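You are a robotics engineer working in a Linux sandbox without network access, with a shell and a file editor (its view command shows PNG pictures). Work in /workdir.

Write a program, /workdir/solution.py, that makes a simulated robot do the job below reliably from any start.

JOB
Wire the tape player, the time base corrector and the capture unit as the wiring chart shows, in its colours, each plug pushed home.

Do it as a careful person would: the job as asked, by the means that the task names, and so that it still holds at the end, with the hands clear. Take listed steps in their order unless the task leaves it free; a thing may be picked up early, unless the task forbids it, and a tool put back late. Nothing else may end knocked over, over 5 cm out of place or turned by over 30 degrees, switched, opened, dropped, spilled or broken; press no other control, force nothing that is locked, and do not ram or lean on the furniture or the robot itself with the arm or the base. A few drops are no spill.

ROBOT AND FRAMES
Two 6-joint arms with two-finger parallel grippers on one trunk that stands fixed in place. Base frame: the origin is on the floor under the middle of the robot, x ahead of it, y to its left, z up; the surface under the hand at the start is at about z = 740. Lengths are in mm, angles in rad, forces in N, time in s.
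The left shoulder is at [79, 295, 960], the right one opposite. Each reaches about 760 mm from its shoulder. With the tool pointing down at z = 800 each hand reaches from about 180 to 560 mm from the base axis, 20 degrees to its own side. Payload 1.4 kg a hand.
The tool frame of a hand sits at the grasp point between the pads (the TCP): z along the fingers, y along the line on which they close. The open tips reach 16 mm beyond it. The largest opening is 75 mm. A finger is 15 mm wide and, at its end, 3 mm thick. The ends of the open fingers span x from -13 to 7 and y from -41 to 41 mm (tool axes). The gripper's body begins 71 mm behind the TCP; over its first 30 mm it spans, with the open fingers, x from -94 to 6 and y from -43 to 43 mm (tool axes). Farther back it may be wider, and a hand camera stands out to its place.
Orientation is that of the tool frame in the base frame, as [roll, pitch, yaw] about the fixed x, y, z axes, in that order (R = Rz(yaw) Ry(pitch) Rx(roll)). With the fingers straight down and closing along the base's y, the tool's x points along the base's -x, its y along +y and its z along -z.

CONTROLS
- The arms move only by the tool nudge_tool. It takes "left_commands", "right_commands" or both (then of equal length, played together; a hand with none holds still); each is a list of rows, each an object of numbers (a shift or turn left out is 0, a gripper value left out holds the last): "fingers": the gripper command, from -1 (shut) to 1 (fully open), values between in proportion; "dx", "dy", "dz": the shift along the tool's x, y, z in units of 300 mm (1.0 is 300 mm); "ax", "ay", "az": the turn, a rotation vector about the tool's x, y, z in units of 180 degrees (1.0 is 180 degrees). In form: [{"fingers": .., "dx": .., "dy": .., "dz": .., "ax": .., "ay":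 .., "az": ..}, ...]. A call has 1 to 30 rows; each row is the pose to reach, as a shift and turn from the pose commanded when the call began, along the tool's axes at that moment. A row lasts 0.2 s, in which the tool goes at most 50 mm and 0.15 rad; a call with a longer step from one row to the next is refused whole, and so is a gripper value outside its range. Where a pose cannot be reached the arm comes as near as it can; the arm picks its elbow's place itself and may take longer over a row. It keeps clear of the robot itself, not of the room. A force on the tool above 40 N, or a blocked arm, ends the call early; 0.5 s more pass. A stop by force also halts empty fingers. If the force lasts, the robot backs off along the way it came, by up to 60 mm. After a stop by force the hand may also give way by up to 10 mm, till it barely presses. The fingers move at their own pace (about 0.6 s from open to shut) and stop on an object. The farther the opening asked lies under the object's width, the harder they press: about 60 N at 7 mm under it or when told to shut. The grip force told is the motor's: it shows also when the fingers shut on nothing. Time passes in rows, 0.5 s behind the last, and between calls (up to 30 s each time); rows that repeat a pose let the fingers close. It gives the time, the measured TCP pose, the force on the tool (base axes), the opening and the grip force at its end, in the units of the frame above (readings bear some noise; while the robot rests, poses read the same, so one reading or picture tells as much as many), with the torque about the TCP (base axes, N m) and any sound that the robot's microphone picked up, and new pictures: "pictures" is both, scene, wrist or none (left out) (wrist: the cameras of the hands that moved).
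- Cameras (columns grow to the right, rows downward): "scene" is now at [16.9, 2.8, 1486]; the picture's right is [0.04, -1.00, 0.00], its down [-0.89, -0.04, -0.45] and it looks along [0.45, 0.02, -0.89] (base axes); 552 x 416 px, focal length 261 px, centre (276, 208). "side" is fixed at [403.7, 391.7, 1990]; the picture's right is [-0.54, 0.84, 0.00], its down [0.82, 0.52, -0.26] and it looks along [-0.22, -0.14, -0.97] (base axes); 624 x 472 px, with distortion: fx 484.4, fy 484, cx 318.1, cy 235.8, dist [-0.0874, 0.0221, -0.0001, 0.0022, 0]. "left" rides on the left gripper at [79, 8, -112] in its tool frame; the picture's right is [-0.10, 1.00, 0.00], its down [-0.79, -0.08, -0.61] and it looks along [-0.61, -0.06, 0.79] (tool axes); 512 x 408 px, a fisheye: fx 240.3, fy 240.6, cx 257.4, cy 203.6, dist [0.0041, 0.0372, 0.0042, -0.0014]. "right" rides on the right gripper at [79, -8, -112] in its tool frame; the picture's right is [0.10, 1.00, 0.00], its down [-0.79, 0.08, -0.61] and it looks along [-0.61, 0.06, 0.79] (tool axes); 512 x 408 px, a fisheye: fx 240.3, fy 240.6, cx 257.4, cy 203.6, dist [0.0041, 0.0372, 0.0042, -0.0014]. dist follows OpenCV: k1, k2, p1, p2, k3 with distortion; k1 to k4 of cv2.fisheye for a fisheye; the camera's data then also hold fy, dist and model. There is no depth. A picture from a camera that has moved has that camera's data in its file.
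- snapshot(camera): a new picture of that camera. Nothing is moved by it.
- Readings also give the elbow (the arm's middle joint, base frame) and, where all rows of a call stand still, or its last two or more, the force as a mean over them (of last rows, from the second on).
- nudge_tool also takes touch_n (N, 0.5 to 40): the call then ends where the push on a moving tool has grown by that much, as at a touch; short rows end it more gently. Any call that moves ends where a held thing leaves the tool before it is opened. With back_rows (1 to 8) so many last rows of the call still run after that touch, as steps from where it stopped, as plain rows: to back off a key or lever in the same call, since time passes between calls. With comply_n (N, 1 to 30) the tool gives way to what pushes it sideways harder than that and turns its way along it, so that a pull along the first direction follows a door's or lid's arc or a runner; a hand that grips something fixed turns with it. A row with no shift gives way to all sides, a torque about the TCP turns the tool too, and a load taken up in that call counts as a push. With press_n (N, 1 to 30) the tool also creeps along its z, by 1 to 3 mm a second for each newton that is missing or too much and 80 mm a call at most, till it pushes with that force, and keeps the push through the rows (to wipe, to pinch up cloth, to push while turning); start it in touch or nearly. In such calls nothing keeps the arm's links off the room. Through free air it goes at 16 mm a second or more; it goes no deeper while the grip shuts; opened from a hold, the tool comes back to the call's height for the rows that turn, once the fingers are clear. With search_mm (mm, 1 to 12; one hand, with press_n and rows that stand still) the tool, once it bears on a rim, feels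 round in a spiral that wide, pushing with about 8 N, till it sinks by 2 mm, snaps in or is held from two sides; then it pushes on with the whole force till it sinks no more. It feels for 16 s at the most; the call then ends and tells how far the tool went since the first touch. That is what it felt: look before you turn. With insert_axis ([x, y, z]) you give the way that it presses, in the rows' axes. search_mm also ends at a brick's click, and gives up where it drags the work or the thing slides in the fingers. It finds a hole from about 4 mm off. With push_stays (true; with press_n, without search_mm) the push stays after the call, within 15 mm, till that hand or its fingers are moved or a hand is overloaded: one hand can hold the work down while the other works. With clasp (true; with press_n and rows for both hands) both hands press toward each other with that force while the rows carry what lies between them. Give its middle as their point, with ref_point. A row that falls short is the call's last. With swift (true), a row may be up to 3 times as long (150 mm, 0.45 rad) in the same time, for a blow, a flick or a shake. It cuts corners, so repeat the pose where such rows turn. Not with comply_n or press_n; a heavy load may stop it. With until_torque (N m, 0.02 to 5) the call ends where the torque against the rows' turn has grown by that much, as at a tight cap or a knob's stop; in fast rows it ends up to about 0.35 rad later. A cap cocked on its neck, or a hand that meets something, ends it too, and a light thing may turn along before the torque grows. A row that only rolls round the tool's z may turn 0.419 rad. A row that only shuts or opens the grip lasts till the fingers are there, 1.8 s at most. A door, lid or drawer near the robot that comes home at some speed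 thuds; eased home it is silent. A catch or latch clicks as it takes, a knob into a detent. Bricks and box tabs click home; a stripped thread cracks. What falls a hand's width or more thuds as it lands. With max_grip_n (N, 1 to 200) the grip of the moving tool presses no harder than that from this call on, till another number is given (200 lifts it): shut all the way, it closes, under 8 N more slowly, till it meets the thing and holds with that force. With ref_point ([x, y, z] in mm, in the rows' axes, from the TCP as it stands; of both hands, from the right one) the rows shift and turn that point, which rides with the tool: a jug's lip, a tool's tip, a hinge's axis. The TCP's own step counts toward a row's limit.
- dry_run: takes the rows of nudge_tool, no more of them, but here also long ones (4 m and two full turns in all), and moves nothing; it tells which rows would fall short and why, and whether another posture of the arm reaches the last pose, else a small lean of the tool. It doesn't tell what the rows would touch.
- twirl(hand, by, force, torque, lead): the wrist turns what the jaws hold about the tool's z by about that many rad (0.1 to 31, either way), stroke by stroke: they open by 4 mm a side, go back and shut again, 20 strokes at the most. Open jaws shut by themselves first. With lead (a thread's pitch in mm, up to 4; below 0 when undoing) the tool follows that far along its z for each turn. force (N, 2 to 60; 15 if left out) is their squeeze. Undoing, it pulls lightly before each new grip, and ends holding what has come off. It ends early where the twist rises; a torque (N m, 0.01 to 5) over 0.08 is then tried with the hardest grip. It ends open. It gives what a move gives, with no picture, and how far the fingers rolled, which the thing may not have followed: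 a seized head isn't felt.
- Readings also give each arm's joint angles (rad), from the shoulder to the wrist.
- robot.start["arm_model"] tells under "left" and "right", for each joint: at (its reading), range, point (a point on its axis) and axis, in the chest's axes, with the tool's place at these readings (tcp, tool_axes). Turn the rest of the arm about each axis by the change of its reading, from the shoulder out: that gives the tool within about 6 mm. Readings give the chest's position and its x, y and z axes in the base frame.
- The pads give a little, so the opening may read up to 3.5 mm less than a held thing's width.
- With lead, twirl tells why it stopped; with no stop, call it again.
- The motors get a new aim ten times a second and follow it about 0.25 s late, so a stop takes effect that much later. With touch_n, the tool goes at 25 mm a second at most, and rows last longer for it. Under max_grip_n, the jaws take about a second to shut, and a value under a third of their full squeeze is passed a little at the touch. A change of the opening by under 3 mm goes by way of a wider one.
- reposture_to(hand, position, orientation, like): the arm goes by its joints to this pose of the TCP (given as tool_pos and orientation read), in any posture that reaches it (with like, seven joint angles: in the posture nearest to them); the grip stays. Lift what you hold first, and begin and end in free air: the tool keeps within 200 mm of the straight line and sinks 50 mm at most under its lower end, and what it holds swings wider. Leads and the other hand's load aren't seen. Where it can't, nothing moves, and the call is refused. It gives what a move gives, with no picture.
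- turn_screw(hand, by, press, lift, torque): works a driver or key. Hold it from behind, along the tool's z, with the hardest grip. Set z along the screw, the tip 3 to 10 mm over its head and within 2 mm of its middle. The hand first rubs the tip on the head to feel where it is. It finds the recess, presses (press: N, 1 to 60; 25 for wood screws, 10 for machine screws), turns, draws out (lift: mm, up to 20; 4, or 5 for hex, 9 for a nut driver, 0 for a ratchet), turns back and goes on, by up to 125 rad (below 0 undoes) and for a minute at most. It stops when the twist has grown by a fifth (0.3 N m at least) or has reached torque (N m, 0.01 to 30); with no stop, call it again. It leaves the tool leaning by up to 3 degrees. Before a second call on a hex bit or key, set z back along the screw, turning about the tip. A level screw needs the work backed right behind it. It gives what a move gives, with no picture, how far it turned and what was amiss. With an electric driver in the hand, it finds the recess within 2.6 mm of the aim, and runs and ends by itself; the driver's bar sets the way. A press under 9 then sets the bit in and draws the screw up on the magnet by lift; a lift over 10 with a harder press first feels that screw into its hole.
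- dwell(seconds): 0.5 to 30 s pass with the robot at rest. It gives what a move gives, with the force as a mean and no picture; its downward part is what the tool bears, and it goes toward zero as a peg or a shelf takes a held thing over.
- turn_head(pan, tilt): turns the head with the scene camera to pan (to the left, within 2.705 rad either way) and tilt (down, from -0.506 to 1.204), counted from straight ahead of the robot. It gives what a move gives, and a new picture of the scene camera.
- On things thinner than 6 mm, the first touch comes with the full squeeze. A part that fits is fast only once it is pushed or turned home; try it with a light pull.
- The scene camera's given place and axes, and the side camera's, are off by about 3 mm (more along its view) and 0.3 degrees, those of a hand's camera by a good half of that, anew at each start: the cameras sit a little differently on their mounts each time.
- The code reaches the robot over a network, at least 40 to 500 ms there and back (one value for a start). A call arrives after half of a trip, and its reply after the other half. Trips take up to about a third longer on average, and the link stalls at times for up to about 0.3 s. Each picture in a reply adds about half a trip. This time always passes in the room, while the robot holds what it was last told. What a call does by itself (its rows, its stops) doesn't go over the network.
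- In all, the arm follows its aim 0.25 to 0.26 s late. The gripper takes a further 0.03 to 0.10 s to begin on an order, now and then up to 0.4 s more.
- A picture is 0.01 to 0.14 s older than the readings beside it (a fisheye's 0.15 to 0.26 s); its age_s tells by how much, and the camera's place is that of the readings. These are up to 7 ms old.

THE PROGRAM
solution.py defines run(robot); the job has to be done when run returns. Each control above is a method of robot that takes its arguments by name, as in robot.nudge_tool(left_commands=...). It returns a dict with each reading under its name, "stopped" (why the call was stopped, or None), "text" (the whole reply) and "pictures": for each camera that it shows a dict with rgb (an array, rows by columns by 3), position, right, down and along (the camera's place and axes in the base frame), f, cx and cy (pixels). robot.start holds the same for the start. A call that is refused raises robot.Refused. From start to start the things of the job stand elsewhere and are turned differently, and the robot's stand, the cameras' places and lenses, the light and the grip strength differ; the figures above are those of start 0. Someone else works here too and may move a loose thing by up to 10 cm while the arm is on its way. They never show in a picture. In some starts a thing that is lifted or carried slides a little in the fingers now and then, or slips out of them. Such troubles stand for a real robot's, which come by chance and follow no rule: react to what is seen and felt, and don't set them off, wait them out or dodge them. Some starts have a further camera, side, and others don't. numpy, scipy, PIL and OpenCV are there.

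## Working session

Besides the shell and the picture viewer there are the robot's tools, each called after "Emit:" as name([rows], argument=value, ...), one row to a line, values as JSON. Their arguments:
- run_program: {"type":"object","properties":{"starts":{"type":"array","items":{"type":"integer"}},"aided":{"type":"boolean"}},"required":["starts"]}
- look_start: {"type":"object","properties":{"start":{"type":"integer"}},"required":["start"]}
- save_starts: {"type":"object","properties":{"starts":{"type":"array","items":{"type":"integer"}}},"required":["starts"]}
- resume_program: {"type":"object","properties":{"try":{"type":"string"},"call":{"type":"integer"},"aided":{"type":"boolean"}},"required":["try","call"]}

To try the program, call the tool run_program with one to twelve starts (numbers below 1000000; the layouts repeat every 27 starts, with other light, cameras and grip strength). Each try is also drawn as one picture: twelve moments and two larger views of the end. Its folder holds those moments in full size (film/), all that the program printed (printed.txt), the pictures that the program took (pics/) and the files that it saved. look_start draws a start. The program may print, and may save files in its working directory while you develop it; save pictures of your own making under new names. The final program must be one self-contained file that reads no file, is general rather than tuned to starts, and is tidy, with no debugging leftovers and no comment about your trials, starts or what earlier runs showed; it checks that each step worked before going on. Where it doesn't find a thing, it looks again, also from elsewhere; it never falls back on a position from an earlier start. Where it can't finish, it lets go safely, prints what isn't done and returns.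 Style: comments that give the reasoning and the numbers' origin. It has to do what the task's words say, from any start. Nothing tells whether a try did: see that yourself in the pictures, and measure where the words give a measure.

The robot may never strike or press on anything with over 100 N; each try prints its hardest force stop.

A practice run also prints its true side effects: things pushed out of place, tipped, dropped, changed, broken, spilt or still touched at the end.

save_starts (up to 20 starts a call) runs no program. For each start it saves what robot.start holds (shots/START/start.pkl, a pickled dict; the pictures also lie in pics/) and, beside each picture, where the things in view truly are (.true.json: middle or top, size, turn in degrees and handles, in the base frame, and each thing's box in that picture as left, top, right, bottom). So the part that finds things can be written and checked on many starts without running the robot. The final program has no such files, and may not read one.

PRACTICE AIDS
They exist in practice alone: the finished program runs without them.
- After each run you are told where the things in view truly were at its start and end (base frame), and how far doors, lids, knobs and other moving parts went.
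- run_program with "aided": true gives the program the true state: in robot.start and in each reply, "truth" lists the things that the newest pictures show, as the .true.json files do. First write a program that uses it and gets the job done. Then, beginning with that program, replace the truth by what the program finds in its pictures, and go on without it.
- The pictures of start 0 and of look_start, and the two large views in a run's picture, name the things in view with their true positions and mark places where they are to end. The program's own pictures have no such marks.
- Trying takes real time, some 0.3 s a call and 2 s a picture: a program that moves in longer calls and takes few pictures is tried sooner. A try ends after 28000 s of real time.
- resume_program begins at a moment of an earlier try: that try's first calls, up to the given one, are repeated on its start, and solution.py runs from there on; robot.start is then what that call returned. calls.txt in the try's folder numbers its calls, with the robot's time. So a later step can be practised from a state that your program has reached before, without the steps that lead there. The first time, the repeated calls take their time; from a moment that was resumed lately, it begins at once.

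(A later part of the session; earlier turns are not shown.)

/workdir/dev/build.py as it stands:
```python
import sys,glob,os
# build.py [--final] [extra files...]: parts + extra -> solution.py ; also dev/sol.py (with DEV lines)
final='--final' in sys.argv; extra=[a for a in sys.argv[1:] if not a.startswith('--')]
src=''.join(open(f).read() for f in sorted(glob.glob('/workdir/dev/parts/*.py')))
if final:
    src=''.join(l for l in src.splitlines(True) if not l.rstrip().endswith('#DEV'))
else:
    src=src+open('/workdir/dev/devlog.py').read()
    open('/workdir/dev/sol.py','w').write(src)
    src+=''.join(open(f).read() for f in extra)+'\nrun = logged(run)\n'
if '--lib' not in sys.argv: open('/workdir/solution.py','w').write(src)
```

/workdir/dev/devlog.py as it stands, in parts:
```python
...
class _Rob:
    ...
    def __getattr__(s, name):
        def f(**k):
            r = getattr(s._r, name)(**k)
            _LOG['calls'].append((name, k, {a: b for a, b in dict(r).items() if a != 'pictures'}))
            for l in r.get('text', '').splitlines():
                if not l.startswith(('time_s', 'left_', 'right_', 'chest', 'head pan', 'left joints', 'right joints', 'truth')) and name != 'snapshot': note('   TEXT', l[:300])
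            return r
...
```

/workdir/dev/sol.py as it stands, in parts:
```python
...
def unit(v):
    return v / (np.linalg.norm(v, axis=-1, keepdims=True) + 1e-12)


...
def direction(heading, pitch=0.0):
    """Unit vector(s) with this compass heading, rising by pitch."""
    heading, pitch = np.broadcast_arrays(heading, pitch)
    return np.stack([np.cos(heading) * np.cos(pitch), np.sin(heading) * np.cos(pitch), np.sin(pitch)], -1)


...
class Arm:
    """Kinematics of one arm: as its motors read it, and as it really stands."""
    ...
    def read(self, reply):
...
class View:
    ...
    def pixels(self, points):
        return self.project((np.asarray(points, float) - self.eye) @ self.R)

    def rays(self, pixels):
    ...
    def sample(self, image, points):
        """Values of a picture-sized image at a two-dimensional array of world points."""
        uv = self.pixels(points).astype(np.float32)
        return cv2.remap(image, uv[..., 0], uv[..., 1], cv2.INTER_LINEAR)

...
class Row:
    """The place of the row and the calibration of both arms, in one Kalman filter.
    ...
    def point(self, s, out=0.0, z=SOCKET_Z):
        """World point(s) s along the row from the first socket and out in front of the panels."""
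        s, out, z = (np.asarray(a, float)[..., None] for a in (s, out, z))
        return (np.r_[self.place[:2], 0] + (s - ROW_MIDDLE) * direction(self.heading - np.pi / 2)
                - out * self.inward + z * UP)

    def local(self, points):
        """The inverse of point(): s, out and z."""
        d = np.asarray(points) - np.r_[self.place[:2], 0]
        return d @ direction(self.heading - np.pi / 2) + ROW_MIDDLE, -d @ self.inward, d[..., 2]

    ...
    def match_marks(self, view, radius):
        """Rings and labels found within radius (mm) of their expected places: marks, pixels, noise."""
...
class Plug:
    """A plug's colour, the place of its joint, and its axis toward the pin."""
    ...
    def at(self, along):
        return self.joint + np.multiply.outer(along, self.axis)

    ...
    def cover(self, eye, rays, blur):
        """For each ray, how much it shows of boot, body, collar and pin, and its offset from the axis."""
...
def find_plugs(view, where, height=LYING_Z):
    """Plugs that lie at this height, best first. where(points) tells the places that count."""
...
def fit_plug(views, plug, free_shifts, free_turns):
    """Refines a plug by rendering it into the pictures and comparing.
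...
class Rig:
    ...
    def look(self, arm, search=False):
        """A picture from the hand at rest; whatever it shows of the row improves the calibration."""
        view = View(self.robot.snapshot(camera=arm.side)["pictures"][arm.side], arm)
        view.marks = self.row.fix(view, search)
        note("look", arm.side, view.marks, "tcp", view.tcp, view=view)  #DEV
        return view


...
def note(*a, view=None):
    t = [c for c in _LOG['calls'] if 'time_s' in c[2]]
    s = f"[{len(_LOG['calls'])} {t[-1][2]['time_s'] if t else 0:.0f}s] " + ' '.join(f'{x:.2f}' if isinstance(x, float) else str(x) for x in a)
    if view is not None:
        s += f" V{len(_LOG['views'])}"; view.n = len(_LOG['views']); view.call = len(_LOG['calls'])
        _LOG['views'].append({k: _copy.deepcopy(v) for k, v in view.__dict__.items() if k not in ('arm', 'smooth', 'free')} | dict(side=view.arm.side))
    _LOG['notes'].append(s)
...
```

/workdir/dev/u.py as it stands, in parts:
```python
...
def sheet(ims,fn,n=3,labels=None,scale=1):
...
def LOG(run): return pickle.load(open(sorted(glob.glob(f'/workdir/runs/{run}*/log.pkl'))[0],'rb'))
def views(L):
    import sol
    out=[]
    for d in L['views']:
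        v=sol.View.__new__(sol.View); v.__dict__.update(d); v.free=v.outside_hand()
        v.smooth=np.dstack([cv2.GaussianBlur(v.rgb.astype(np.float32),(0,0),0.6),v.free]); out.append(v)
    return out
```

```bash
cd /workdir/dev; grep -v -e ' send ' -e '  off' ../runs/010_start0/notes.txt | cut -c1-150
```

```text
[4 10s] look right 13 tcp [ 336.05 -117.62  905.59] V0
[7 18s] look left 15 tcp [343.72 127.67 896.21] V1
[9 23s] look left 3 tcp [285.28 276.86 905.39] V2
[9 23s] [<white [212.2 337.3 747. ] h95.7 p0.0 s0.93>, <white [255.8 342.9 747. ] h95.7 p0.0 s0.92>, <red [ 298.5 -126.3  747. ] h-105.7 p0.0 s0.88>, 
[12 34s] look left 0 tcp [249.68 346.43 825.35] V3
[12 34s] <white [254.6 352.7 747. ] h100.7 p0.0 s0.88>
[17 43s] look left 0 tcp [253.58 356.11 772.34] V4
[18 45s] at [-4.12  0.44 13.81]
[20 47s] look left 0 tcp [254.47 357.44 760.53] V5
[20 47s] guess <white [255.4 352.9 750.2] h101.7 p0.0 s0.00>
[20 47s] fit <white [255.7 352.5 750.2] h102.0 p0.0 s0.00>
[20 47s] inhand [10.11 -0.22  5.48] [-0.82  0.01  0.58]
[22 50s] look left 0 tcp [258.92 358.12 809.81] V6
[26 60s] look left 8 tcp [341.24 315.76 792.38] V7
[28 63s] look left 8 tcp [370.99 316.17 786.01] V8
[34 73s] look left 8 tcp [372.66 315.   785.32] V9
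[34 73s] TRY 0 0 [ 0.21  7.33  0.08  0.03 -0.06 -0.1 ]
[35 75s]   F 0 [-0.7   1.71  2.66 -0.01 -0.36  0.16] [-2.21, 0.14, 0.43]
[36 77s]   F 1 [-0.42 -4.15  3.06  0.02 -0.6   0.02] [-2.33, -0.14, 0.39]
[37 79s]   F 2 [-0.92 -6.99  1.74 -0.09  0.21  0.09] [-4.12, 0.03, 1.06]
[38 80s]   F 3 [ -1.25 -10.38  -0.26   0.05   0.27   0.07] [-4.24, 0.03, -0.07]
[39 82s]   F 3 [ -0.58 -14.5   -0.79  -0.08   0.22   0.09] [-3.82, -0.41, -0.98]
[40 84s]   F 3 [ -0.86 -17.5   -0.86  -0.09   0.21  -0.03] [-4.07, -0.34, -1.16]
[41 84s] look left 6 tcp [397.56 316.25 784.65] V10
[42 84s] truth [('w', [411.0, 320.0, 776.0], -85.0, 91)]
[43 87s]   F 0 [-1.62 -7.25 -1.67  0.02  0.34  0.26] [1.96, -0.12, -1.66]
[44 89s]   F -2 [ 1.51 10.92 -7.01 -0.24  1.84 -0.1 ] [1.95, 0.62, -1.93]
[46 90s] look left 8 tcp [364.8  314.43 788.55] V11
[53 103s] look left 8 tcp [376.75 315.37 790.8 ] V12
[53 103s] TRY 0 2.50 [-0.18  3.37  6.22  0.07 -0.78  0.06]
[54 105s]   F 0 [ 0.25 -1.36  3.76  0.12 -0.37 -0.06] [-1.89, -0.38, 0.47]
[55 107s]   F 1 [-0.53 -6.5   3.27  0.03 -0.14 -0.01] [-2.88, -0.3, 0.55]
[56 109s]   F 2 [ 0.04 -7.75  0.79 -0.03  0.61 -0.09] [-3.87, 0.29, -0.07]
[57 110s]   F 3 [-0.73 -8.61  0.81 -0.04  0.44  0.03] [-4.41, -0.35, 0.32]
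[58 112s]   F 3 [-0.45 -8.79  0.58 -0.03  0.5   0.03] [-4.99, -0.05, -0.68]
[59 114s]   F 3 [ 0.04 -9.19  0.19 -0.03  0.5  -0.09] [-5.34, 0.09, 0.08]
[60 114s] look left 6 tcp [389.88 316.17 785.99] V13
[61 114s] truth [('w', [403.0, 320.0, 777.0], -89.0, 90)]
[62 117s]   F 0 [-1.22 -0.44 -1.77 -0.1   0.45  0.12] [2.19, -0.06, -1.45]
[63 119s]   F -2 [ 1.01 18.25 -6.37 -0.1   2.05  0.1 ] [2.25, 0.23, -2.02]
[65 121s] look left 8 tcp [363.62 314.92 781.68] V14
[69 127s] look left 8 tcp [374.18 315.72 782.89] V15
[69 127s] TRY 0 -2.50 [-0.57  6.27 -2.52  0.16  0.12 -0.  ]
[70 129s]   F 0 [-0.17  2.23 -2.79 -0.06  0.02  0.12] [-1.94, 0.33, 0.9]
[71 131s]   F 1 [-0.96 -4.9  -0.69  0.06 -0.44  0.17] [-2.15, 0.23, 1.19]
[72 133s]   F 2 [ -0.36 -13.09  -0.54   0.09  -0.79  -0.02] [-2.42, -0.35, 0.64]
[73 135s]   F 3 [ -0.43 -18.73  -0.78   0.04  -0.32   0.11] [-4.84, 0.28, 0.17]
[74 136s]   F 3 [ -0.01 -23.64  -0.57  -0.01  -0.37  -0.04] [-5.97, -0.33, 1.69]
[75 138s]   F 3 [ -0.84 -25.75  -0.93  -0.06  -0.37   0.04] [-8.0, -1.03, 4.15]
[76 138s] look left 7 tcp [405.93 316.59 783.49] V16
[77 138s] truth [('w', [419.0, 320.0, 775.0], -85.0, 91)]
[78 141s]   F 0 [ -0.46 -24.88  -0.3    0.02  -1.15  -0.08] [5.99, -0.24, -4.29]
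[79 143s]   F -2 [ -1.11 -23.76  -1.     0.09  -1.04   0.18] [9.13, 0.39, -5.61]
[80 145s]   F -4 [ -1.06 -13.81  -2.69  -0.03   0.51   0.2 ] [4.9, 0.88, -0.59]
[81 147s]   F -8 [  2.79  51.21 -36.53  -0.98  11.14   0.22] [1.12, -0.3, -1.08]
[83 149s] look left 8 tcp [365.11 313.97 786.35] V17
[89 159s] look left 8 tcp [372.9  313.16 784.08] V18
[89 159s] TRY 2.50 0 [ 2.03  7.67 -1.26  0.18  0.04 -0.07]
[90 162s]   F 0 [ 0.53  2.99 -0.82  0.16 -0.21  0.1 ] [-2.06, -0.29, 0.5]
[91 164s]   F 1 [ 0.79 -6.19  2.64  0.24 -0.89  0.12] [-2.07, 0.1, 0.86]
[92 165s]   F 2 [ 0.91 -8.64 -2.05  0.21  0.09  0.27] [-4.26, 1.25, 0.19]
[93 167s]   F 3 [ 0.77 -9.54 -1.92  0.31  0.37  0.27] [-5.55, 1.9, 0.25]
[94 169s]   F 3 [ -0.25 -12.47  -2.15   0.45   0.31   0.37] [-3.68, 1.21, -0.68]
[95 170s]   F 3 [ -0.37 -15.6   -1.94   0.44   0.19   0.37] [-3.75, 1.3, -1.45]
[96 170s] look left 6 tcp [396.76 315.82 783.94] V19
[97 170s] truth [('w', [410.0, 320.0, 776.0], -87.0, 91)]
[98 174s]   F 0 [ -0.44 -10.04  -1.25   0.5    0.16   0.33] [2.85, 1.1, -2.69]
[99 175s]   F -2 [ 1.56  3.33 -5.68  0.23  1.4   0.3 ] [2.02, 0.31, -2.24]
[101 177s] look left 8 tcp [365.96 313.74 786.  ] V20
[106 185s] look left 8 tcp [374.18 317.83 786.  ] V21
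[106 185s] TRY -2.50 0 [-2.76  6.2   0.75 -0.19 -0.06  0.17]
[107 188s]   F 0 [-2.93  0.77  1.96 -0.11 -0.24  0.01] [-1.92, -0.19, 0.15]
[108 189s]   F 1 [-2.75 -6.34  3.04  0.02 -0.64  0.06] [-1.96, 0.03, 0.76]
[109 191s]   F 2 [-3.61 -8.65  1.05 -0.1  -0.    0.12] [-5.34, -0.43, 1.54]
[110 193s]   F 3 [-3.62 -8.9  -0.38 -0.08  0.51  0.12] [-6.46, -0.37, 1.19]
[111 194s]   F 3 [-3.22 -9.71 -1.07 -0.08  0.51  0.01] [-8.01, -0.07, 2.22]
[112 196s]   F 3 [-3.24 -9.49 -1.75 -0.07  0.63  0.12] [-8.2, -0.05, 3.47]
[113 196s] look left 6 tcp [389.78 318.79 783.88] V22
[114 196s] truth [('w', [402.0, 324.0, 775.0], -92.0, 90)]
[115 199s]   F 0 [-3.14 -2.58 -0.12 -0.22  0.08  0.1 ] [1.98, 0.26, -1.53]
[116 201s]   F -2 [-2.74 10.67 -5.13 -0.17  1.34  0.2 ] [2.16, 0.14, -1.91]
[118 203s] look left 7 tcp [366.1  317.33 784.64] V23
[125 215s] look left 8 tcp [371.59 314.94 784.06] V24
[125 215s] TRY 0.01 0 [ 0.15  8.62 -1.47 -0.04  0.24  0.06]
[126 217s]   F 0 [ 0.18  5.64 -1.14 -0.06 -0.   -0.05] [-1.96, -0.13, 0.48]
[127 219s]   F 1 [-0.55 -3.18  3.5   0.13 -0.93  0.01] [-1.83, 0.35, 0.84]
[128 221s]   F 2 [ 0.22 -8.61  0.49 -0.07 -0.34 -0.05] [-3.72, 0.64, 0.31]
[129 222s]   F 3 [ -0.58 -13.63  -1.17   0.06  -0.29  -0.07] [-3.66, -0.27, -1.65]
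[130 224s]   F 3 [ -0.41 -18.15  -1.24  -0.02  -0.06  -0.14] [-3.97, -0.29, -1.3]
[131 226s]   F 3 [ -0.49 -19.46  -1.49  -0.03   0.52  -0.06] [-5.4, 0.16, -0.13]
[132 228s]   F 5 [ -0.41 -20.68  -0.6    0.07   0.4    0.01] [-5.92, 0.48, -1.4]
[133 230s]   F 5 [ -0.02 -21.18  -0.69   0.02   0.4   -0.08] [-6.63, 0.8, 0.08]
[134 231s]   F 8 [ -0.08 -26.95   0.37   0.05  -0.17  -0.04] [-6.96, 0.6, -3.65]
[135 234s]    TEXT stops so far: 1
[135 234s]    TEXT stopped in row 5 (left hand): the arm was blocked; the commanded pose is now the measured one
[135 234s]   F 12 [ -0.39 -31.2   -0.81  -0.02   0.06   0.17] [-12.65, 0.22, -0.8]
[136 237s]    TEXT stops so far: 2
[136 237s]    TEXT stopped in row 9 (left hand): the arm was blocked (hand on something outside); the commanded pose is now the measured one
[136 237s]   F 16 [ -0.65 -31.4   -0.81  -0.11   0.06   0.28] [-19.72, -0.69, -1.51]
[137 237s] look left 6 tcp [411.7  316.14 784.49] V25
[138 237s] truth [('w', [425.0, 320.0, 776.0], -88.0, 90)]
[139 240s]    TEXT stops so far: 2
[139 240s] relaxed [ -0.52 -31.25  -1.09  -0.11   0.09   0.26]
[140 240s] look left 6 tcp [411.43 316.09 784.23] V26
[141 242s]    TEXT stops so far: 2
[142 242s] look left 6 tcp [411.3  316.1  784.17] V27
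[143 242s] truth [('w', [425.0, 320.0, 776.0], -88.0, 90)]
[144 246s]    TEXT stops so far: 2
[145 246s] look left 7 tcp [398.49 317.31 837.05] V28
[146 246s] truth [('w', [425.0, 320.0, 776.0], -88.0, 90)]
[147 250s]    TEXT stops so far: 2
[148 250s] look left 3 tcp [283.35 285.23 900.48] V29
[148 250s] [<white [217.9 336.7 747. ] h95.7 p0.0 s0.93>, <red [ 297.7 -121.6  747. ] h-105.7 p0.0 s0.89>, <red [ 335.4 -132.7  747. ] h-95.7 p0.0 s0.
[149 258s]    TEXT stops so far: 2
[150 260s]    TEXT stops so far: 2
[151 260s] look left 5 tcp [301.67 250.4  825.89] V30
[151 260s] <yellow [302.4 246.9 747. ] h86.8 p0.0 s0.89>
[152 263s]    TEXT stops so far: 2
[153 265s]    TEXT stops so far: 2
[154 267s]    TEXT stops so far: 2
[155 269s]    TEXT stops so far: 2
[156 271s]    TEXT stops so far: 2
[157 273s]    TEXT stops so far: 2
[158 273s] look left 5 tcp [304.94 250.02 773.24] V31
[159 275s]    TEXT stops so far: 2
[159 275s] at [-5.5   2.29  7.99]
[160 277s]    TEXT stops so far: 2
[161 277s] look left 4 tcp [295.98 254.02 754.32] V32
[161 277s] guess <yellow [296.8 247.3 744.4] h86.1 p-0.0 s0.00>
[161 277s] fit <yellow [296.4 253.1 744.4] h83.8 p0.0 s0.00>
[161 277s] inhand [5.92 0.84 8.43] [-0.82 -0.04  0.57]
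[162 280s]    TEXT stops so far: 2
[163 280s] look left 5 tcp [298.48 251.76 801.63] V33
[164 282s]    TEXT stops so far: 2
[165 287s]    TEXT stops so far: 2
[166 289s]    TEXT stops so far: 2
[167 289s] look left 11 tcp [363.05 157.02 794.06] V34
[168 292s]    TEXT stops so far: 2
[169 292s] look left 10 tcp [382.25 151.78 784.82] V35
[170 294s]    TEXT stops so far: 2
[171 296s]    TEXT stops so far: 2
[172 296s] look left 9 tcp [391.89 154.64 785.04] V36
[172 296s] TRY 0 0 [-2.25  5.86 -0.34  0.21  0.13  0.39]
[173 299s]    TEXT stops so far: 2
[173 299s]   F 0 [-0.84  0.75  0.68 -0.04 -0.17  0.24] [-1.8, 0.57, 0.59]
[174 300s]    TEXT stops so far: 2
[174 300s]   F 1 [ 2.12 -7.08  3.88 -0.34 -0.87  0.33] [-1.95, 0.76, 0.41]
[175 302s]    TEXT stops so far: 2
[175 302s]   F 2 [  0.33 -10.17   0.23   0.1    0.09   0.04] [-4.79, 0.94, 1.38]
[176 304s]    TEXT stops so far: 2
[176 304s]   F 3 [ -0.32 -11.12  -2.08   0.11   0.62   0.03] [-6.6, 0.63, 1.82]
[177 306s]    TEXT stops so far: 2
[177 306s]   F 3 [ -0.58 -11.56  -2.46  -0.05   0.74  -0.06] [-7.67, 0.73, 2.55]
[178 307s]    TEXT stops so far: 2
[178 307s]   F 3 [ -0.64 -11.42  -2.61  -0.01   0.86  -0.14] [-7.73, 0.94, 1.75]
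[179 307s] look left 0 tcp [409.26 153.18 783.35] V37
[180 307s] truth [('w', [425.0, 320.0, 776.0], -88.0, 90), ('y', [412.0, 153.0, 773.0], -103.0, 88)]
[181 311s]    TEXT stops so far: 2
[181 311s]   F 0 [-5.51  0.11 -7.34  0.36  0.87  0.32] [2.17, -0.76, -1.38]
[182 312s]    TEXT stops so far: 2
[182 312s]   F -2 [ -6.24  20.17 -11.07   0.77   2.63  -0.2 ] [1.89, -0.73, -1.46]
[183 314s]    TEXT stops so far: 2
[184 314s] look left 10 tcp [383.46 151.7  787.39] V38
[185 317s]    TEXT stops so far: 2
[186 319s]    TEXT stops so far: 2
[187 319s] look left 9 tcp [391.39 152.83 788.36] V39
[187 319s] TRY 0 2.50 [-0.2   6.31  3.19 -0.04 -0.2   0.17]
[188 321s]    TEXT stops so far: 2
[188 321s]   F 0 [-1.56  4.01  0.89  0.05  0.11  0.1 ] [-2.45, 0.91, 0.6]
[189 323s]    TEXT stops so far: 2
[189 323s]   F 1 [-1.14 -3.67  4.46 -0.17 -0.58  0.26] [-2.16, 1.17, 0.64]
[190 325s]    TEXT stops so far: 2
[190 325s]   F 2 [-1.59 -9.49  3.19 -0.04 -0.44  0.22] [-3.43, 0.82, 0.31]
[191 326s]    TEXT stops so far: 2
[191 326s]   F 3 [ -2.31 -11.95   1.22   0.04   0.28   0.06] [-5.49, 1.05, -0.03]
[192 328s]    TEXT stops so far: 2
[192 328s]   F 3 [ -2.46 -12.39   1.08   0.21   0.45   0.08] [-6.1, 1.19, 1.27]
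[193 330s]    TEXT stops so far: 2
[193 330s]   F 3 [ -2.45 -12.59   1.18   0.21   0.45   0.08] [-6.57, 0.97, 1.53]
[194 330s] look left 8 tcp [408.75 154.18 786.09] V40
[195 330s] truth [('w', [425.0, 320.0, 776.0], -88.0, 90), ('y', [414.0, 157.0, 777.0], -104.0, 88)]
[196 333s]    TEXT stops so far: 2
[196 333s]   F 0 [-2.72 -4.11  0.17 -0.38  0.03  0.33] [2.6, -1.14, -1.4]
[197 335s]    TEXT stops so far: 2
[197 335s]   F -2 [ -8.63  20.61 -10.79   1.25   3.68  -0.13] [1.8, -0.22, -1.67]
[198 337s]    TEXT stops so far: 2
[199 337s] look left 9 tcp [382.87 158.62 780.14] V41
[200 340s]    TEXT stops so far: 2
[201 342s]    TEXT stops so far: 2
[202 343s]    TEXT stops so far: 2
[203 345s]    TEXT stops so far: 2
[204 345s] look left 9 tcp [390.54 152.89 782.41] V42
[204 345s] TRY 0 -2.50 [ 0.05  7.23 -2.92  0.01  0.05 -0.34]
[205 348s]    TEXT stops so far: 2
[205 348s]   F 0 [ 1.07  4.23 -2.16 -0.23 -0.07 -0.34] [-2.18, 0.62, 0.73]
[206 349s]    TEXT stops so far: 2
[206 349s]   F 1 [ 2.69 -2.91  2.98 -0.6  -0.95 -0.05] [-2.02, 0.94, 0.9]
[207 351s]    TEXT stops so far: 2
[207 351s]   F 2 [ 1.37 -8.98  1.14 -0.35 -0.62 -0.09] [-3.38, 0.33, 1.0]
[208 353s]    TEXT stops so far: 2
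[208 353s]   F 3 [ -0.82 -11.56   0.29   0.15  -0.31  -0.08] [-6.92, 1.61, 2.87]
[209 354s]    TEXT stops so far: 2
[209 354s]   F 3 [ -1.01 -11.78   0.18   0.3    0.22  -0.27] [-8.02, 1.28, 4.21]
[210 356s]    TEXT stops so far: 2
[210 356s]   F 3 [ -1.   -13.21   0.27   0.35   0.1   -0.13] [-8.88, 2.55, 5.3]
[211 356s] look left 8 tcp [410.31 154.03 785.37] V43
[212 356s] truth [('w', [425.0, 320.0, 776.0], -88.0, 90), ('y', [415.0, 157.0, 777.0], -99.0, 89)]
[213 359s]    TEXT stops so far: 2
[213 359s]   F 0 [ -0.46 -11.62   0.12  -0.35  -0.93   0.1 ] [1.84, -1.05, 0.9]
[214 361s]    TEXT stops so far: 2
[214 361s]   F -2 [  0.44 -10.02  -0.24  -0.52  -0.84   0.2 ] [5.57, -0.69, -2.44]
[215 363s]    TEXT stops so far: 2
[215 363s]   F -4 [-12.8   24.18 -17.37   2.65   5.37  -0.46] [2.08, -0.17, -0.89]
[216 365s]    TEXT stops so far: 2
[217 365s] look left 9 tcp [382.37 151.46 785.56] V44
[218 368s]    TEXT stops so far: 2
[219 369s]    TEXT stops so far: 2
[220 371s]    TEXT stops so far: 2
[221 373s]    TEXT stops so far: 2
[222 375s]    TEXT stops so far: 2
[223 377s]    TEXT stops so far: 2
[224 377s] look left 9 tcp [392.25 151.64 785.09] V45
[224 377s] TRY 2.50 0 [ 0.71  5.68 -0.31  0.24  0.16  0.36]
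[225 379s]    TEXT stops so far: 2
[225 379s]   F 0 [ 3.43  0.21  1.38 -0.17 -0.25  0.27] [-2.12, 0.93, 0.49]
[226 381s]    TEXT stops so far: 2
[226 381s]   F 1 [ 3.63 -7.72  2.8  -0.42 -0.64  0.4 ] [-2.2, 0.76, 0.51]
[227 382s]    TEXT stops so far: 2
[227 382s]   F 2 [ 2.99 -8.72 -1.99  0.15  0.43 -0.13] [-5.27, 0.97, 1.59]
[228 384s]    TEXT stops so far: 2
[228 384s]   F 3 [ 2.82 -9.43 -1.68  0.18  0.67 -0.15] [-6.84, 1.1, 2.07]
[229 386s]    TEXT stops so far: 2
[229 386s]   F 3 [ 2.68 -9.81 -1.58  0.35  0.68 -0.42] [-7.19, 0.94, 2.29]
[230 388s]    TEXT stops so far: 2
[230 388s]   F 3 [ 2.68 -9.82 -1.78  0.35  0.68 -0.42] [-7.85, 1.0, 2.79]
[231 388s] look left 10 tcp [407.05 148.64 784.28] V46
[232 388s] truth [('w', [425.0, 320.0, 776.0], -88.0, 90), ('y', [412.0, 151.0, 775.0], -103.0, 88)]
[233 391s]    TEXT stops so far: 2
[233 391s]   F 0 [ 0.1  -3.72 -5.62  0.44  0.54  0.08] [2.2, -0.75, -1.5]
[234 393s]    TEXT stops so far: 2
[234 393s]   F -2 [-1.24  9.38 -9.46  0.88  2.2   0.01] [1.93, -0.81, -1.47]
[235 394s]    TEXT stops so far: 2
[236 394s] look left 9 tcp [384.41 157.93 782.76] V47
[237 397s]    TEXT stops so far: 2
[238 399s]    TEXT stops so far: 2
[239 401s]    TEXT stops so far: 2
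[240 402s]    TEXT stops so far: 2
[241 404s]    TEXT stops so far: 2
[242 404s] look left 7 tcp [390.97 155.04 785.53] V48
[242 404s] TRY -2.50 0 [-2.36  6.79  0.32  0.04 -0.14  0.  ]
[243 407s]    TEXT stops so far: 2
[243 407s]   F 0 [ 0.35  4.5   1.41 -0.24 -0.27 -0.35] [-2.49, 0.94, 0.58]
[244 408s]    TEXT stops so far: 2
[244 408s]   F 1 [-1.06  0.18  2.7  -0.28 -0.56  0.07] [-2.07, 0.72, 0.69]
[245 410s]    TEXT stops so far: 2
[245 410s]   F 2 [-3.13 -8.49  6.61 -0.39 -1.34  0.26] [-2.58, 0.83, 0.62]
[246 412s]    TEXT stops so far: 2
[246 412s]   F 3 [ -1.9  -11.47   0.88  -0.27  -0.4    0.08] [-5.61, 0.7, 1.06]
[247 414s]    TEXT stops so far: 2
[247 414s]   F 3 [ -2.06 -12.07   0.96  -0.04   0.19  -0.04] [-6.44, 0.92, 1.92]
[248 415s]    TEXT stops so far: 2
[248 415s]   F 3 [ -2.19 -12.48   1.09   0.05   0.14  -0.15] [-7.67, 1.17, 2.22]
[249 415s] look left 8 tcp [409.2  154.34 786.1 ] V49
[250 415s] truth [('w', [425.0, 320.0, 776.0], -88.0, 90), ('y', [414.0, 157.0, 777.0], -103.0, 88)]
[251 418s]    TEXT stops so far: 2
[251 418s]   F 0 [ -0.03 -10.39   0.71  -0.95  -0.89   0.2 ] [2.85, -1.07, -2.41]
[252 420s]    TEXT stops so far: 2
[252 420s]   F -2 [ -8.78  13.07 -10.99   1.07   3.2   -0.19] [1.91, -0.74, -1.59]
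[253 422s]    TEXT stops so far: 2
[254 422s] look left 9 tcp [383.23 155.75 784.76] V50
[255 425s]    TEXT stops so far: 2
[256 427s]    TEXT stops so far: 2
[257 428s]    TEXT stops so far: 2
[258 430s]    TEXT stops so far: 2
[259 432s]    TEXT stops so far: 2
[260 434s]    TEXT stops so far: 2
[261 434s] look left 10 tcp [387.03 153.39 783.4 ] V51
[261 434s] TRY 0.01 0 [-0.73 10.87 -2.23  0.43  0.52 -0.16]
[262 437s]    TEXT stops so far: 2
[262 437s]   F 0 [ 2.35  7.53 -0.03  0.04  0.04 -0.56] [-1.91, 0.71, 0.96]
[263 438s]    TEXT stops so far: 2
[263 438s]   F 1 [ 2.08  1.34  3.21 -0.21 -0.6  -0.1 ] [-2.07, 0.66, 0.48]
[264 440s]    TEXT stops so far: 2
[264 440s]   F 2 [ 1.36 -8.83  6.22 -0.48 -1.29  0.5 ] [-2.91, 0.62, 1.05]
[265 442s]    TEXT stops so far: 2
[265 442s]   F 3 [ -1.4  -10.91   1.     0.15   0.14   0.28] [-5.23, 1.08, 0.72]
[266 443s]    TEXT stops so far: 2
[266 443s]   F 3 [ -1.53 -12.53   1.17   0.24   0.03   0.23] [-7.41, 2.05, 2.12]
[267 445s]    TEXT stops so far: 2
[267 445s]   F 3 [ -1.68 -12.65   0.97   0.27   0.27   0.16] [-8.0, 1.67, 2.92]
[268 447s]    TEXT stops so far: 2
[268 447s]   F 5 [ -1.8  -14.5    1.7    0.36   0.04   0.22] [-9.37, 2.96, 2.74]
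[269 449s]    TEXT stops so far: 2
[269 449s]   F 5 [ -1.94 -15.57   1.38   0.58   0.45   0.23] [-11.11, 2.81, 4.41]
[270 450s]    TEXT stops so far: 2
[270 450s]   F 8 [ -2.76 -16.13   1.89   0.68   0.22   0.28] [-12.0, 1.86, 2.9]
[271 452s]    TEXT stops so far: 2
[271 452s]   F 12 [ -3.34 -18.6    3.16   0.68  -0.12   0.39] [-14.77, 1.29, 2.32]
[272 455s]    TEXT heard: snap
[272 455s]    TEXT stops so far: 3
[272 455s]    TEXT stopped in row 5 (left hand): the arm was blocked; the commanded pose is now the measured one
[272 455s]   F 16 [ -1.36 -18.57   1.44   0.33   0.06   0.04] [-19.91, 2.05, 2.28]
[273 455s] look left 7 tcp [416.06 154.29 786.45] V52
[274 455s] truth [('w', [425.0, 320.0, 776.0], -88.0, 90), ('y', [421.0, 157.0, 777.0], -101.0, 88)]
[275 458s]    TEXT stops so far: 3
[275 458s] relaxed [ -0.9  -17.52   0.72   0.27   0.23  -0.06]
[276 458s] look left 7 tcp [415.36 153.98 786.15] V53
[277 460s]    TEXT stops so far: 3
[278 460s] look left 7 tcp [415.21 154.35 786.  ] V54
[279 460s] truth [('w', [425.0, 320.0, 776.0], -88.0, 90), ('y', [421.0, 157.0, 776.0], -99.0, 89)]
[280 464s]    TEXT stops so far: 3
[281 464s] look left 11 tcp [401.82 155.68 838.13] V55
[282 464s] truth [('w', [425.0, 320.0, 776.0], -88.0, 90), ('y', [421.0, 157.0, 776.0], -99.0, 89)]
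```

```bash
cd /workdir/dev; sed -i "s/'right joints', 'truth'/'right joints', 'truth', 'stops so far'/" devlog.py; python3 -c "
from u import *
L=LOG('010'); V=views(L)
ims=[V[5].rgb[110:230,200:320],V[22].rgb[110:230,200:320],V[27].rgb[110:230,200:320],V[28].rgb[40:160,200:320],V[32].rgb[110:230,200:320],V[54].rgb[110:230,200:320],V[55].rgb[40:160,200:320],V[55].rgb[60:180,370:490]]
sheet(ims,'a.png',4,[5,22,27,28,32,54,55,55],3.2)
for i in (134,135,271): print(L['calls'][i][2]['text'][-330:])
"
```

```text
224.3]
left joints allow a turn about the tool's z of: [1.92, -2.269]
chest position: [0.0, -0.2, 960.1]
chest axes: [[1.0, -0.0001, 0.0001], [0.0001, 1.0, 0.0001], [-0.0001, -0.0001, 1.0]]
head pan, tilt: [0.045, 1.101]
stops so far: 1
stopped in row 5 (left hand): the arm was blocked; the commanded pose is now the measured one
ow a turn about the tool's z of: [1.92, -2.269]
chest position: [-0.1, -0.2, 960.1]
chest axes: [[1.0, 0.0, 0.0002], [0.0, 1.0, 0.0001], [-0.0002, -0.0001, 1.0]]
head pan, tilt: [0.045, 1.101]
stops so far: 2
stopped in row 9 (left hand): the arm was blocked (hand on something outside); the commanded pose is now the measured one

left joints allow a turn about the tool's z of: [2.618, -1.571]
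chest position: [0.0, -0.1, 960.1]
chest axes: [[1.0, -0.0001, 0.0001], [0.0001, 1.0, 0.0], [-0.0001, 0.0, 1.0]]
head pan, tilt: [0.045, 1.101]
heard: snap
stops so far: 3
stopped in row 5 (left hand): the arm was blocked; the commanded pose is now the measured one
```

View /workdir/dev/v/a.png

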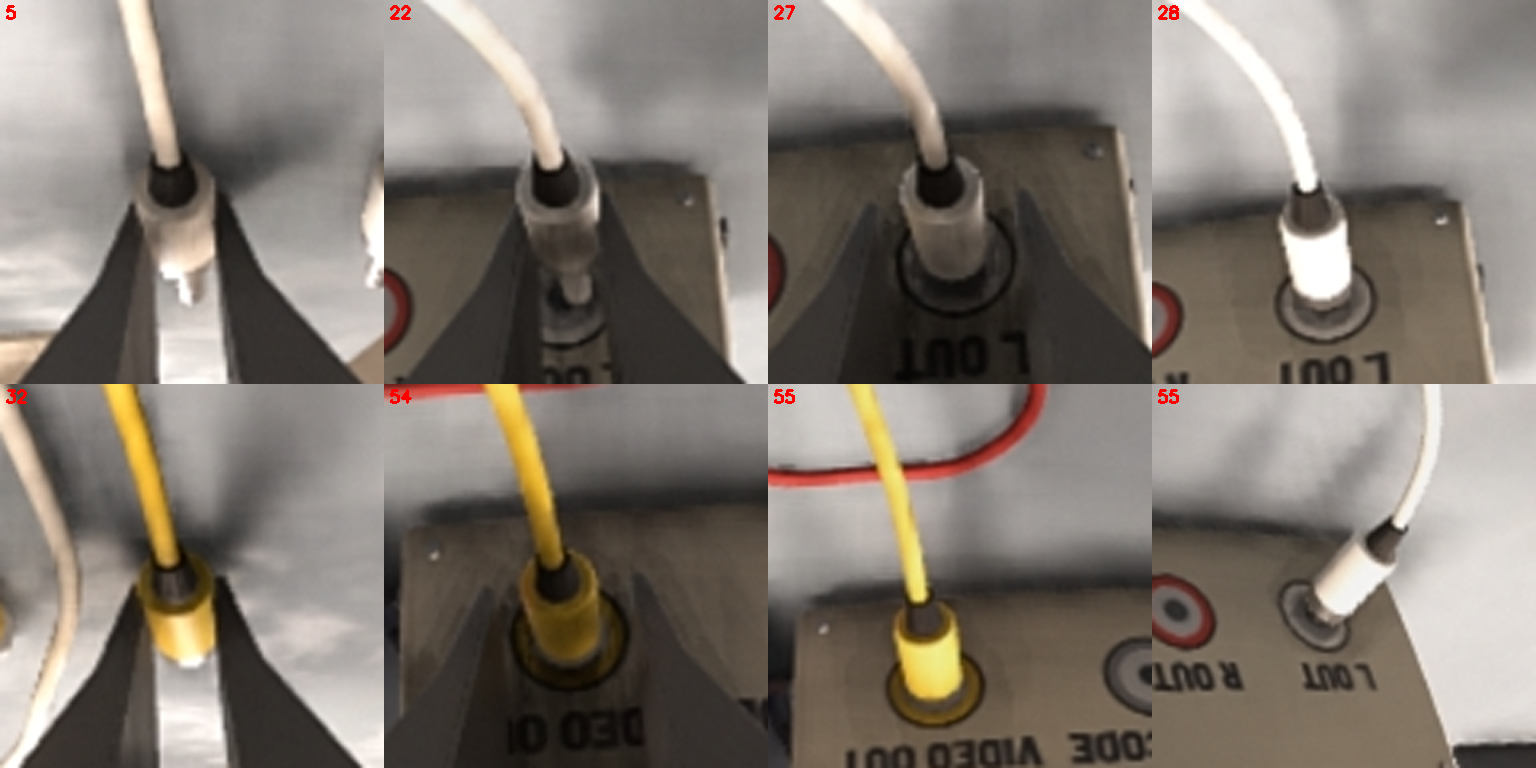

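```bash
cd /workdir/dev; python3 - <<'E'
s=open('parts/50_rig.py').read()
s=s.replace('''        note("look"''','''        view.row_place, view.cal = self.row.place, arm.cal.copy()  #DEV
        note("look"''')
open('parts/50_rig.py','w').write(s)
E
cat >> u.py <<'E'
def outline(v,plug,half=45,scale=4,c=None):
    c=v.pixels(plug.middle) if c is None else c; g=(np.arange(2*half*scale)+.5)/scale-half
    U=np.stack(np.meshgrid(g+c[0],g+c[1]),-1).astype(np.float32)
    im=cv2.remap(v.rgb,U[...,0],U[...,1],cv2.INTER_CUBIC); im=(255*(im/255)**.7).astype(np.uint8)
    sh,_=plug.cover(v.eye,v.rays(U.reshape(-1,2)),.05/240); lab=np.where(sh.max(0)>.5,sh.argmax(0),9).reshape(U.shape[:2]).astype(np.uint8)
    e=(lab!=np.roll(lab,1,0))|(lab!=np.roll(lab,1,1)); im[e]=(0,255,0); return im
E
python3 build.py --lib; cat > g1.py <<'E'
from u import *
import sol
L=LOG('010'); V=views(L)
# rebuild row place
arms={h:sol.Arm(L['start'],h) for h in sol.SIDES}; row=sol.Row(arms.values())
v=V[55]
def f(x):
    row.place=x; m,p,n=M; return (v.pixels(row.point(m[:,0],0,m[:,1]))-p).ravel()
row.place=np.array([435,46,0.0]); row.plugged={0,3}
for r in (18,8,3):
    M=row.match_marks(v,r); row.place=least_squares(f,row.place).x
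print(row.place,np.abs(f(row.place)).mean())
ims=[]
for n,col,s in ((55,'yellow',161.5),(55,'white',0),(28,'white',0),(54,'yellow',161.5)):
    p=sol.Plug(col,row.point(s,32),row.inward); p=sol.fit_plug([V[n]],p,[row.inward*4,[0,.5,0]],[[0,0,.01]]); print(n,col,np.array(row.local(p.at(29)))); ims.append(outline(V[n],p))
# yellow lying plug, multi view
p=sol.Plug('yellow',[302.4,246.9,747],sol.direction(np.radians(86.8)))
for n in (29,30,31):
    q=sol.fit_plug([V[n]],p,[[3,0,0],[0,3,0]],[[0,0,.1]]); print(n,q); ims.append(outline(V[n],q))
q=sol.fit_plug([V[30],V[31]],p,np.eye(3)*4,[[0,0,.1]]); print(q)
q=sol.fit_plug([V[32]],sol.Plug('yellow',[296.4,247,747],p.axis),np.eye(3)*4,[[0,0,.1]]); print(q,V[32].tcp); ims.append(outline(V[32],q))
sheet(ims,'a.png',4)
E
python3 g1.py
```

```text
[437.62  45.73   0.02] 0.228706757342002
55 yellow [161.97  -3.68 775.  ]
55 white [  0.41   4.02 775.  ]
28 white [ -0.5    3.09 775.  ]
54 yellow [162.1   -4.08 775.  ]
29 <yellow [302.  246.3 747. ] h85.3 p0.0 s0.00>
30 <yellow [302.4 247.  747. ] h86.8 p0.0 s0.00>
31 <yellow [303.4 247.4 747. ] h86.8 p0.0 s0.00>
<yellow [303.1 249.7 745.1] h86.1 p0.0 s0.00>
<yellow [296.9 257.9 742.4] h85.1 p0.0 s0.00> [295.98 254.02 754.32]
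```

View /workdir/dev/v/a.png

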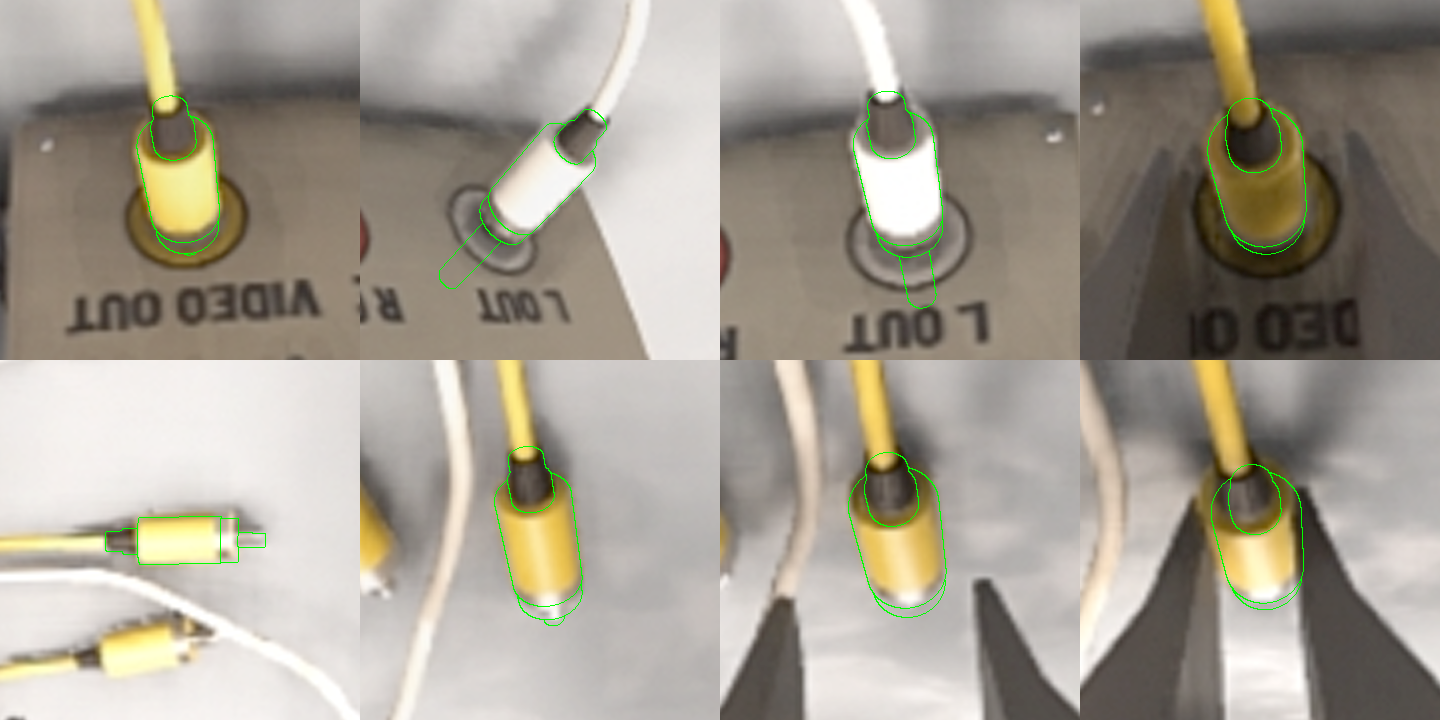

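```bash
cd /workdir/dev; cat > g2.py <<'E'
from u import *
import sol
ims=[];C=[]
for run in ('006','008','010'):
    L=LOG(run); V=views(L)
    for n,v in enumerate(V):
        if v.tcp[2]>860 or n%2: continue
        for p in sol.find_plugs(v,lambda x:(np.linalg.norm(x-v.eye,axis=1)<200)&(x[:,0]<400)):
            r=p.middle-v.eye; d=np.linalg.norm(r)
            if p.score>.85 and abs(r@p.axis)/d<.75: C.append((p.colour,d/np.sqrt(1-(r@p.axis/d)**2),run,n,p,v))
for col in ('yellow','white','red'):
    for c in sorted([c for c in C if c[0]==col],key=lambda c:c[1])[:3]:
        _,d,run,n,p,v=c; p=sol.fit_plug([v],p,[[2,0,0],[0,2,0]],[[0,0,.1]]); s=sol.unit(np.cross(p.axis,v.eye-p.joint))
        A,B=np.meshgrid(np.arange(-16,62,.1),np.arange(-11,11,.1)); im=v.sample(v.rgb,p.at(A)+B[...,None]*s).copy()
        for a in range(-15,61,5): cv2.line(im,((a+16)*10,0),((a+16)*10,25 if a%10==0 else 12),(0,0,255),1)
        for b in (-7,0,7): cv2.line(im,(0,110+b*10),(20,110+b*10),(0,0,255),1)
        ims.append(im); print(col,d,run,n,(p.middle-v.eye)@p.axis/np.linalg.norm(p.middle-v.eye))
sheet(ims,'a.png',2)
E
python3 g2.py
```

```text
yellow 134.9385508805713 006 2 0.346291685925708
yellow 161.1710103206561 006 2 0.07134533313261415
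yellow 163.16652184540595 008 20 0.3988079302307015
white 200.86849195998636 008 12 0.28958341142903393
```

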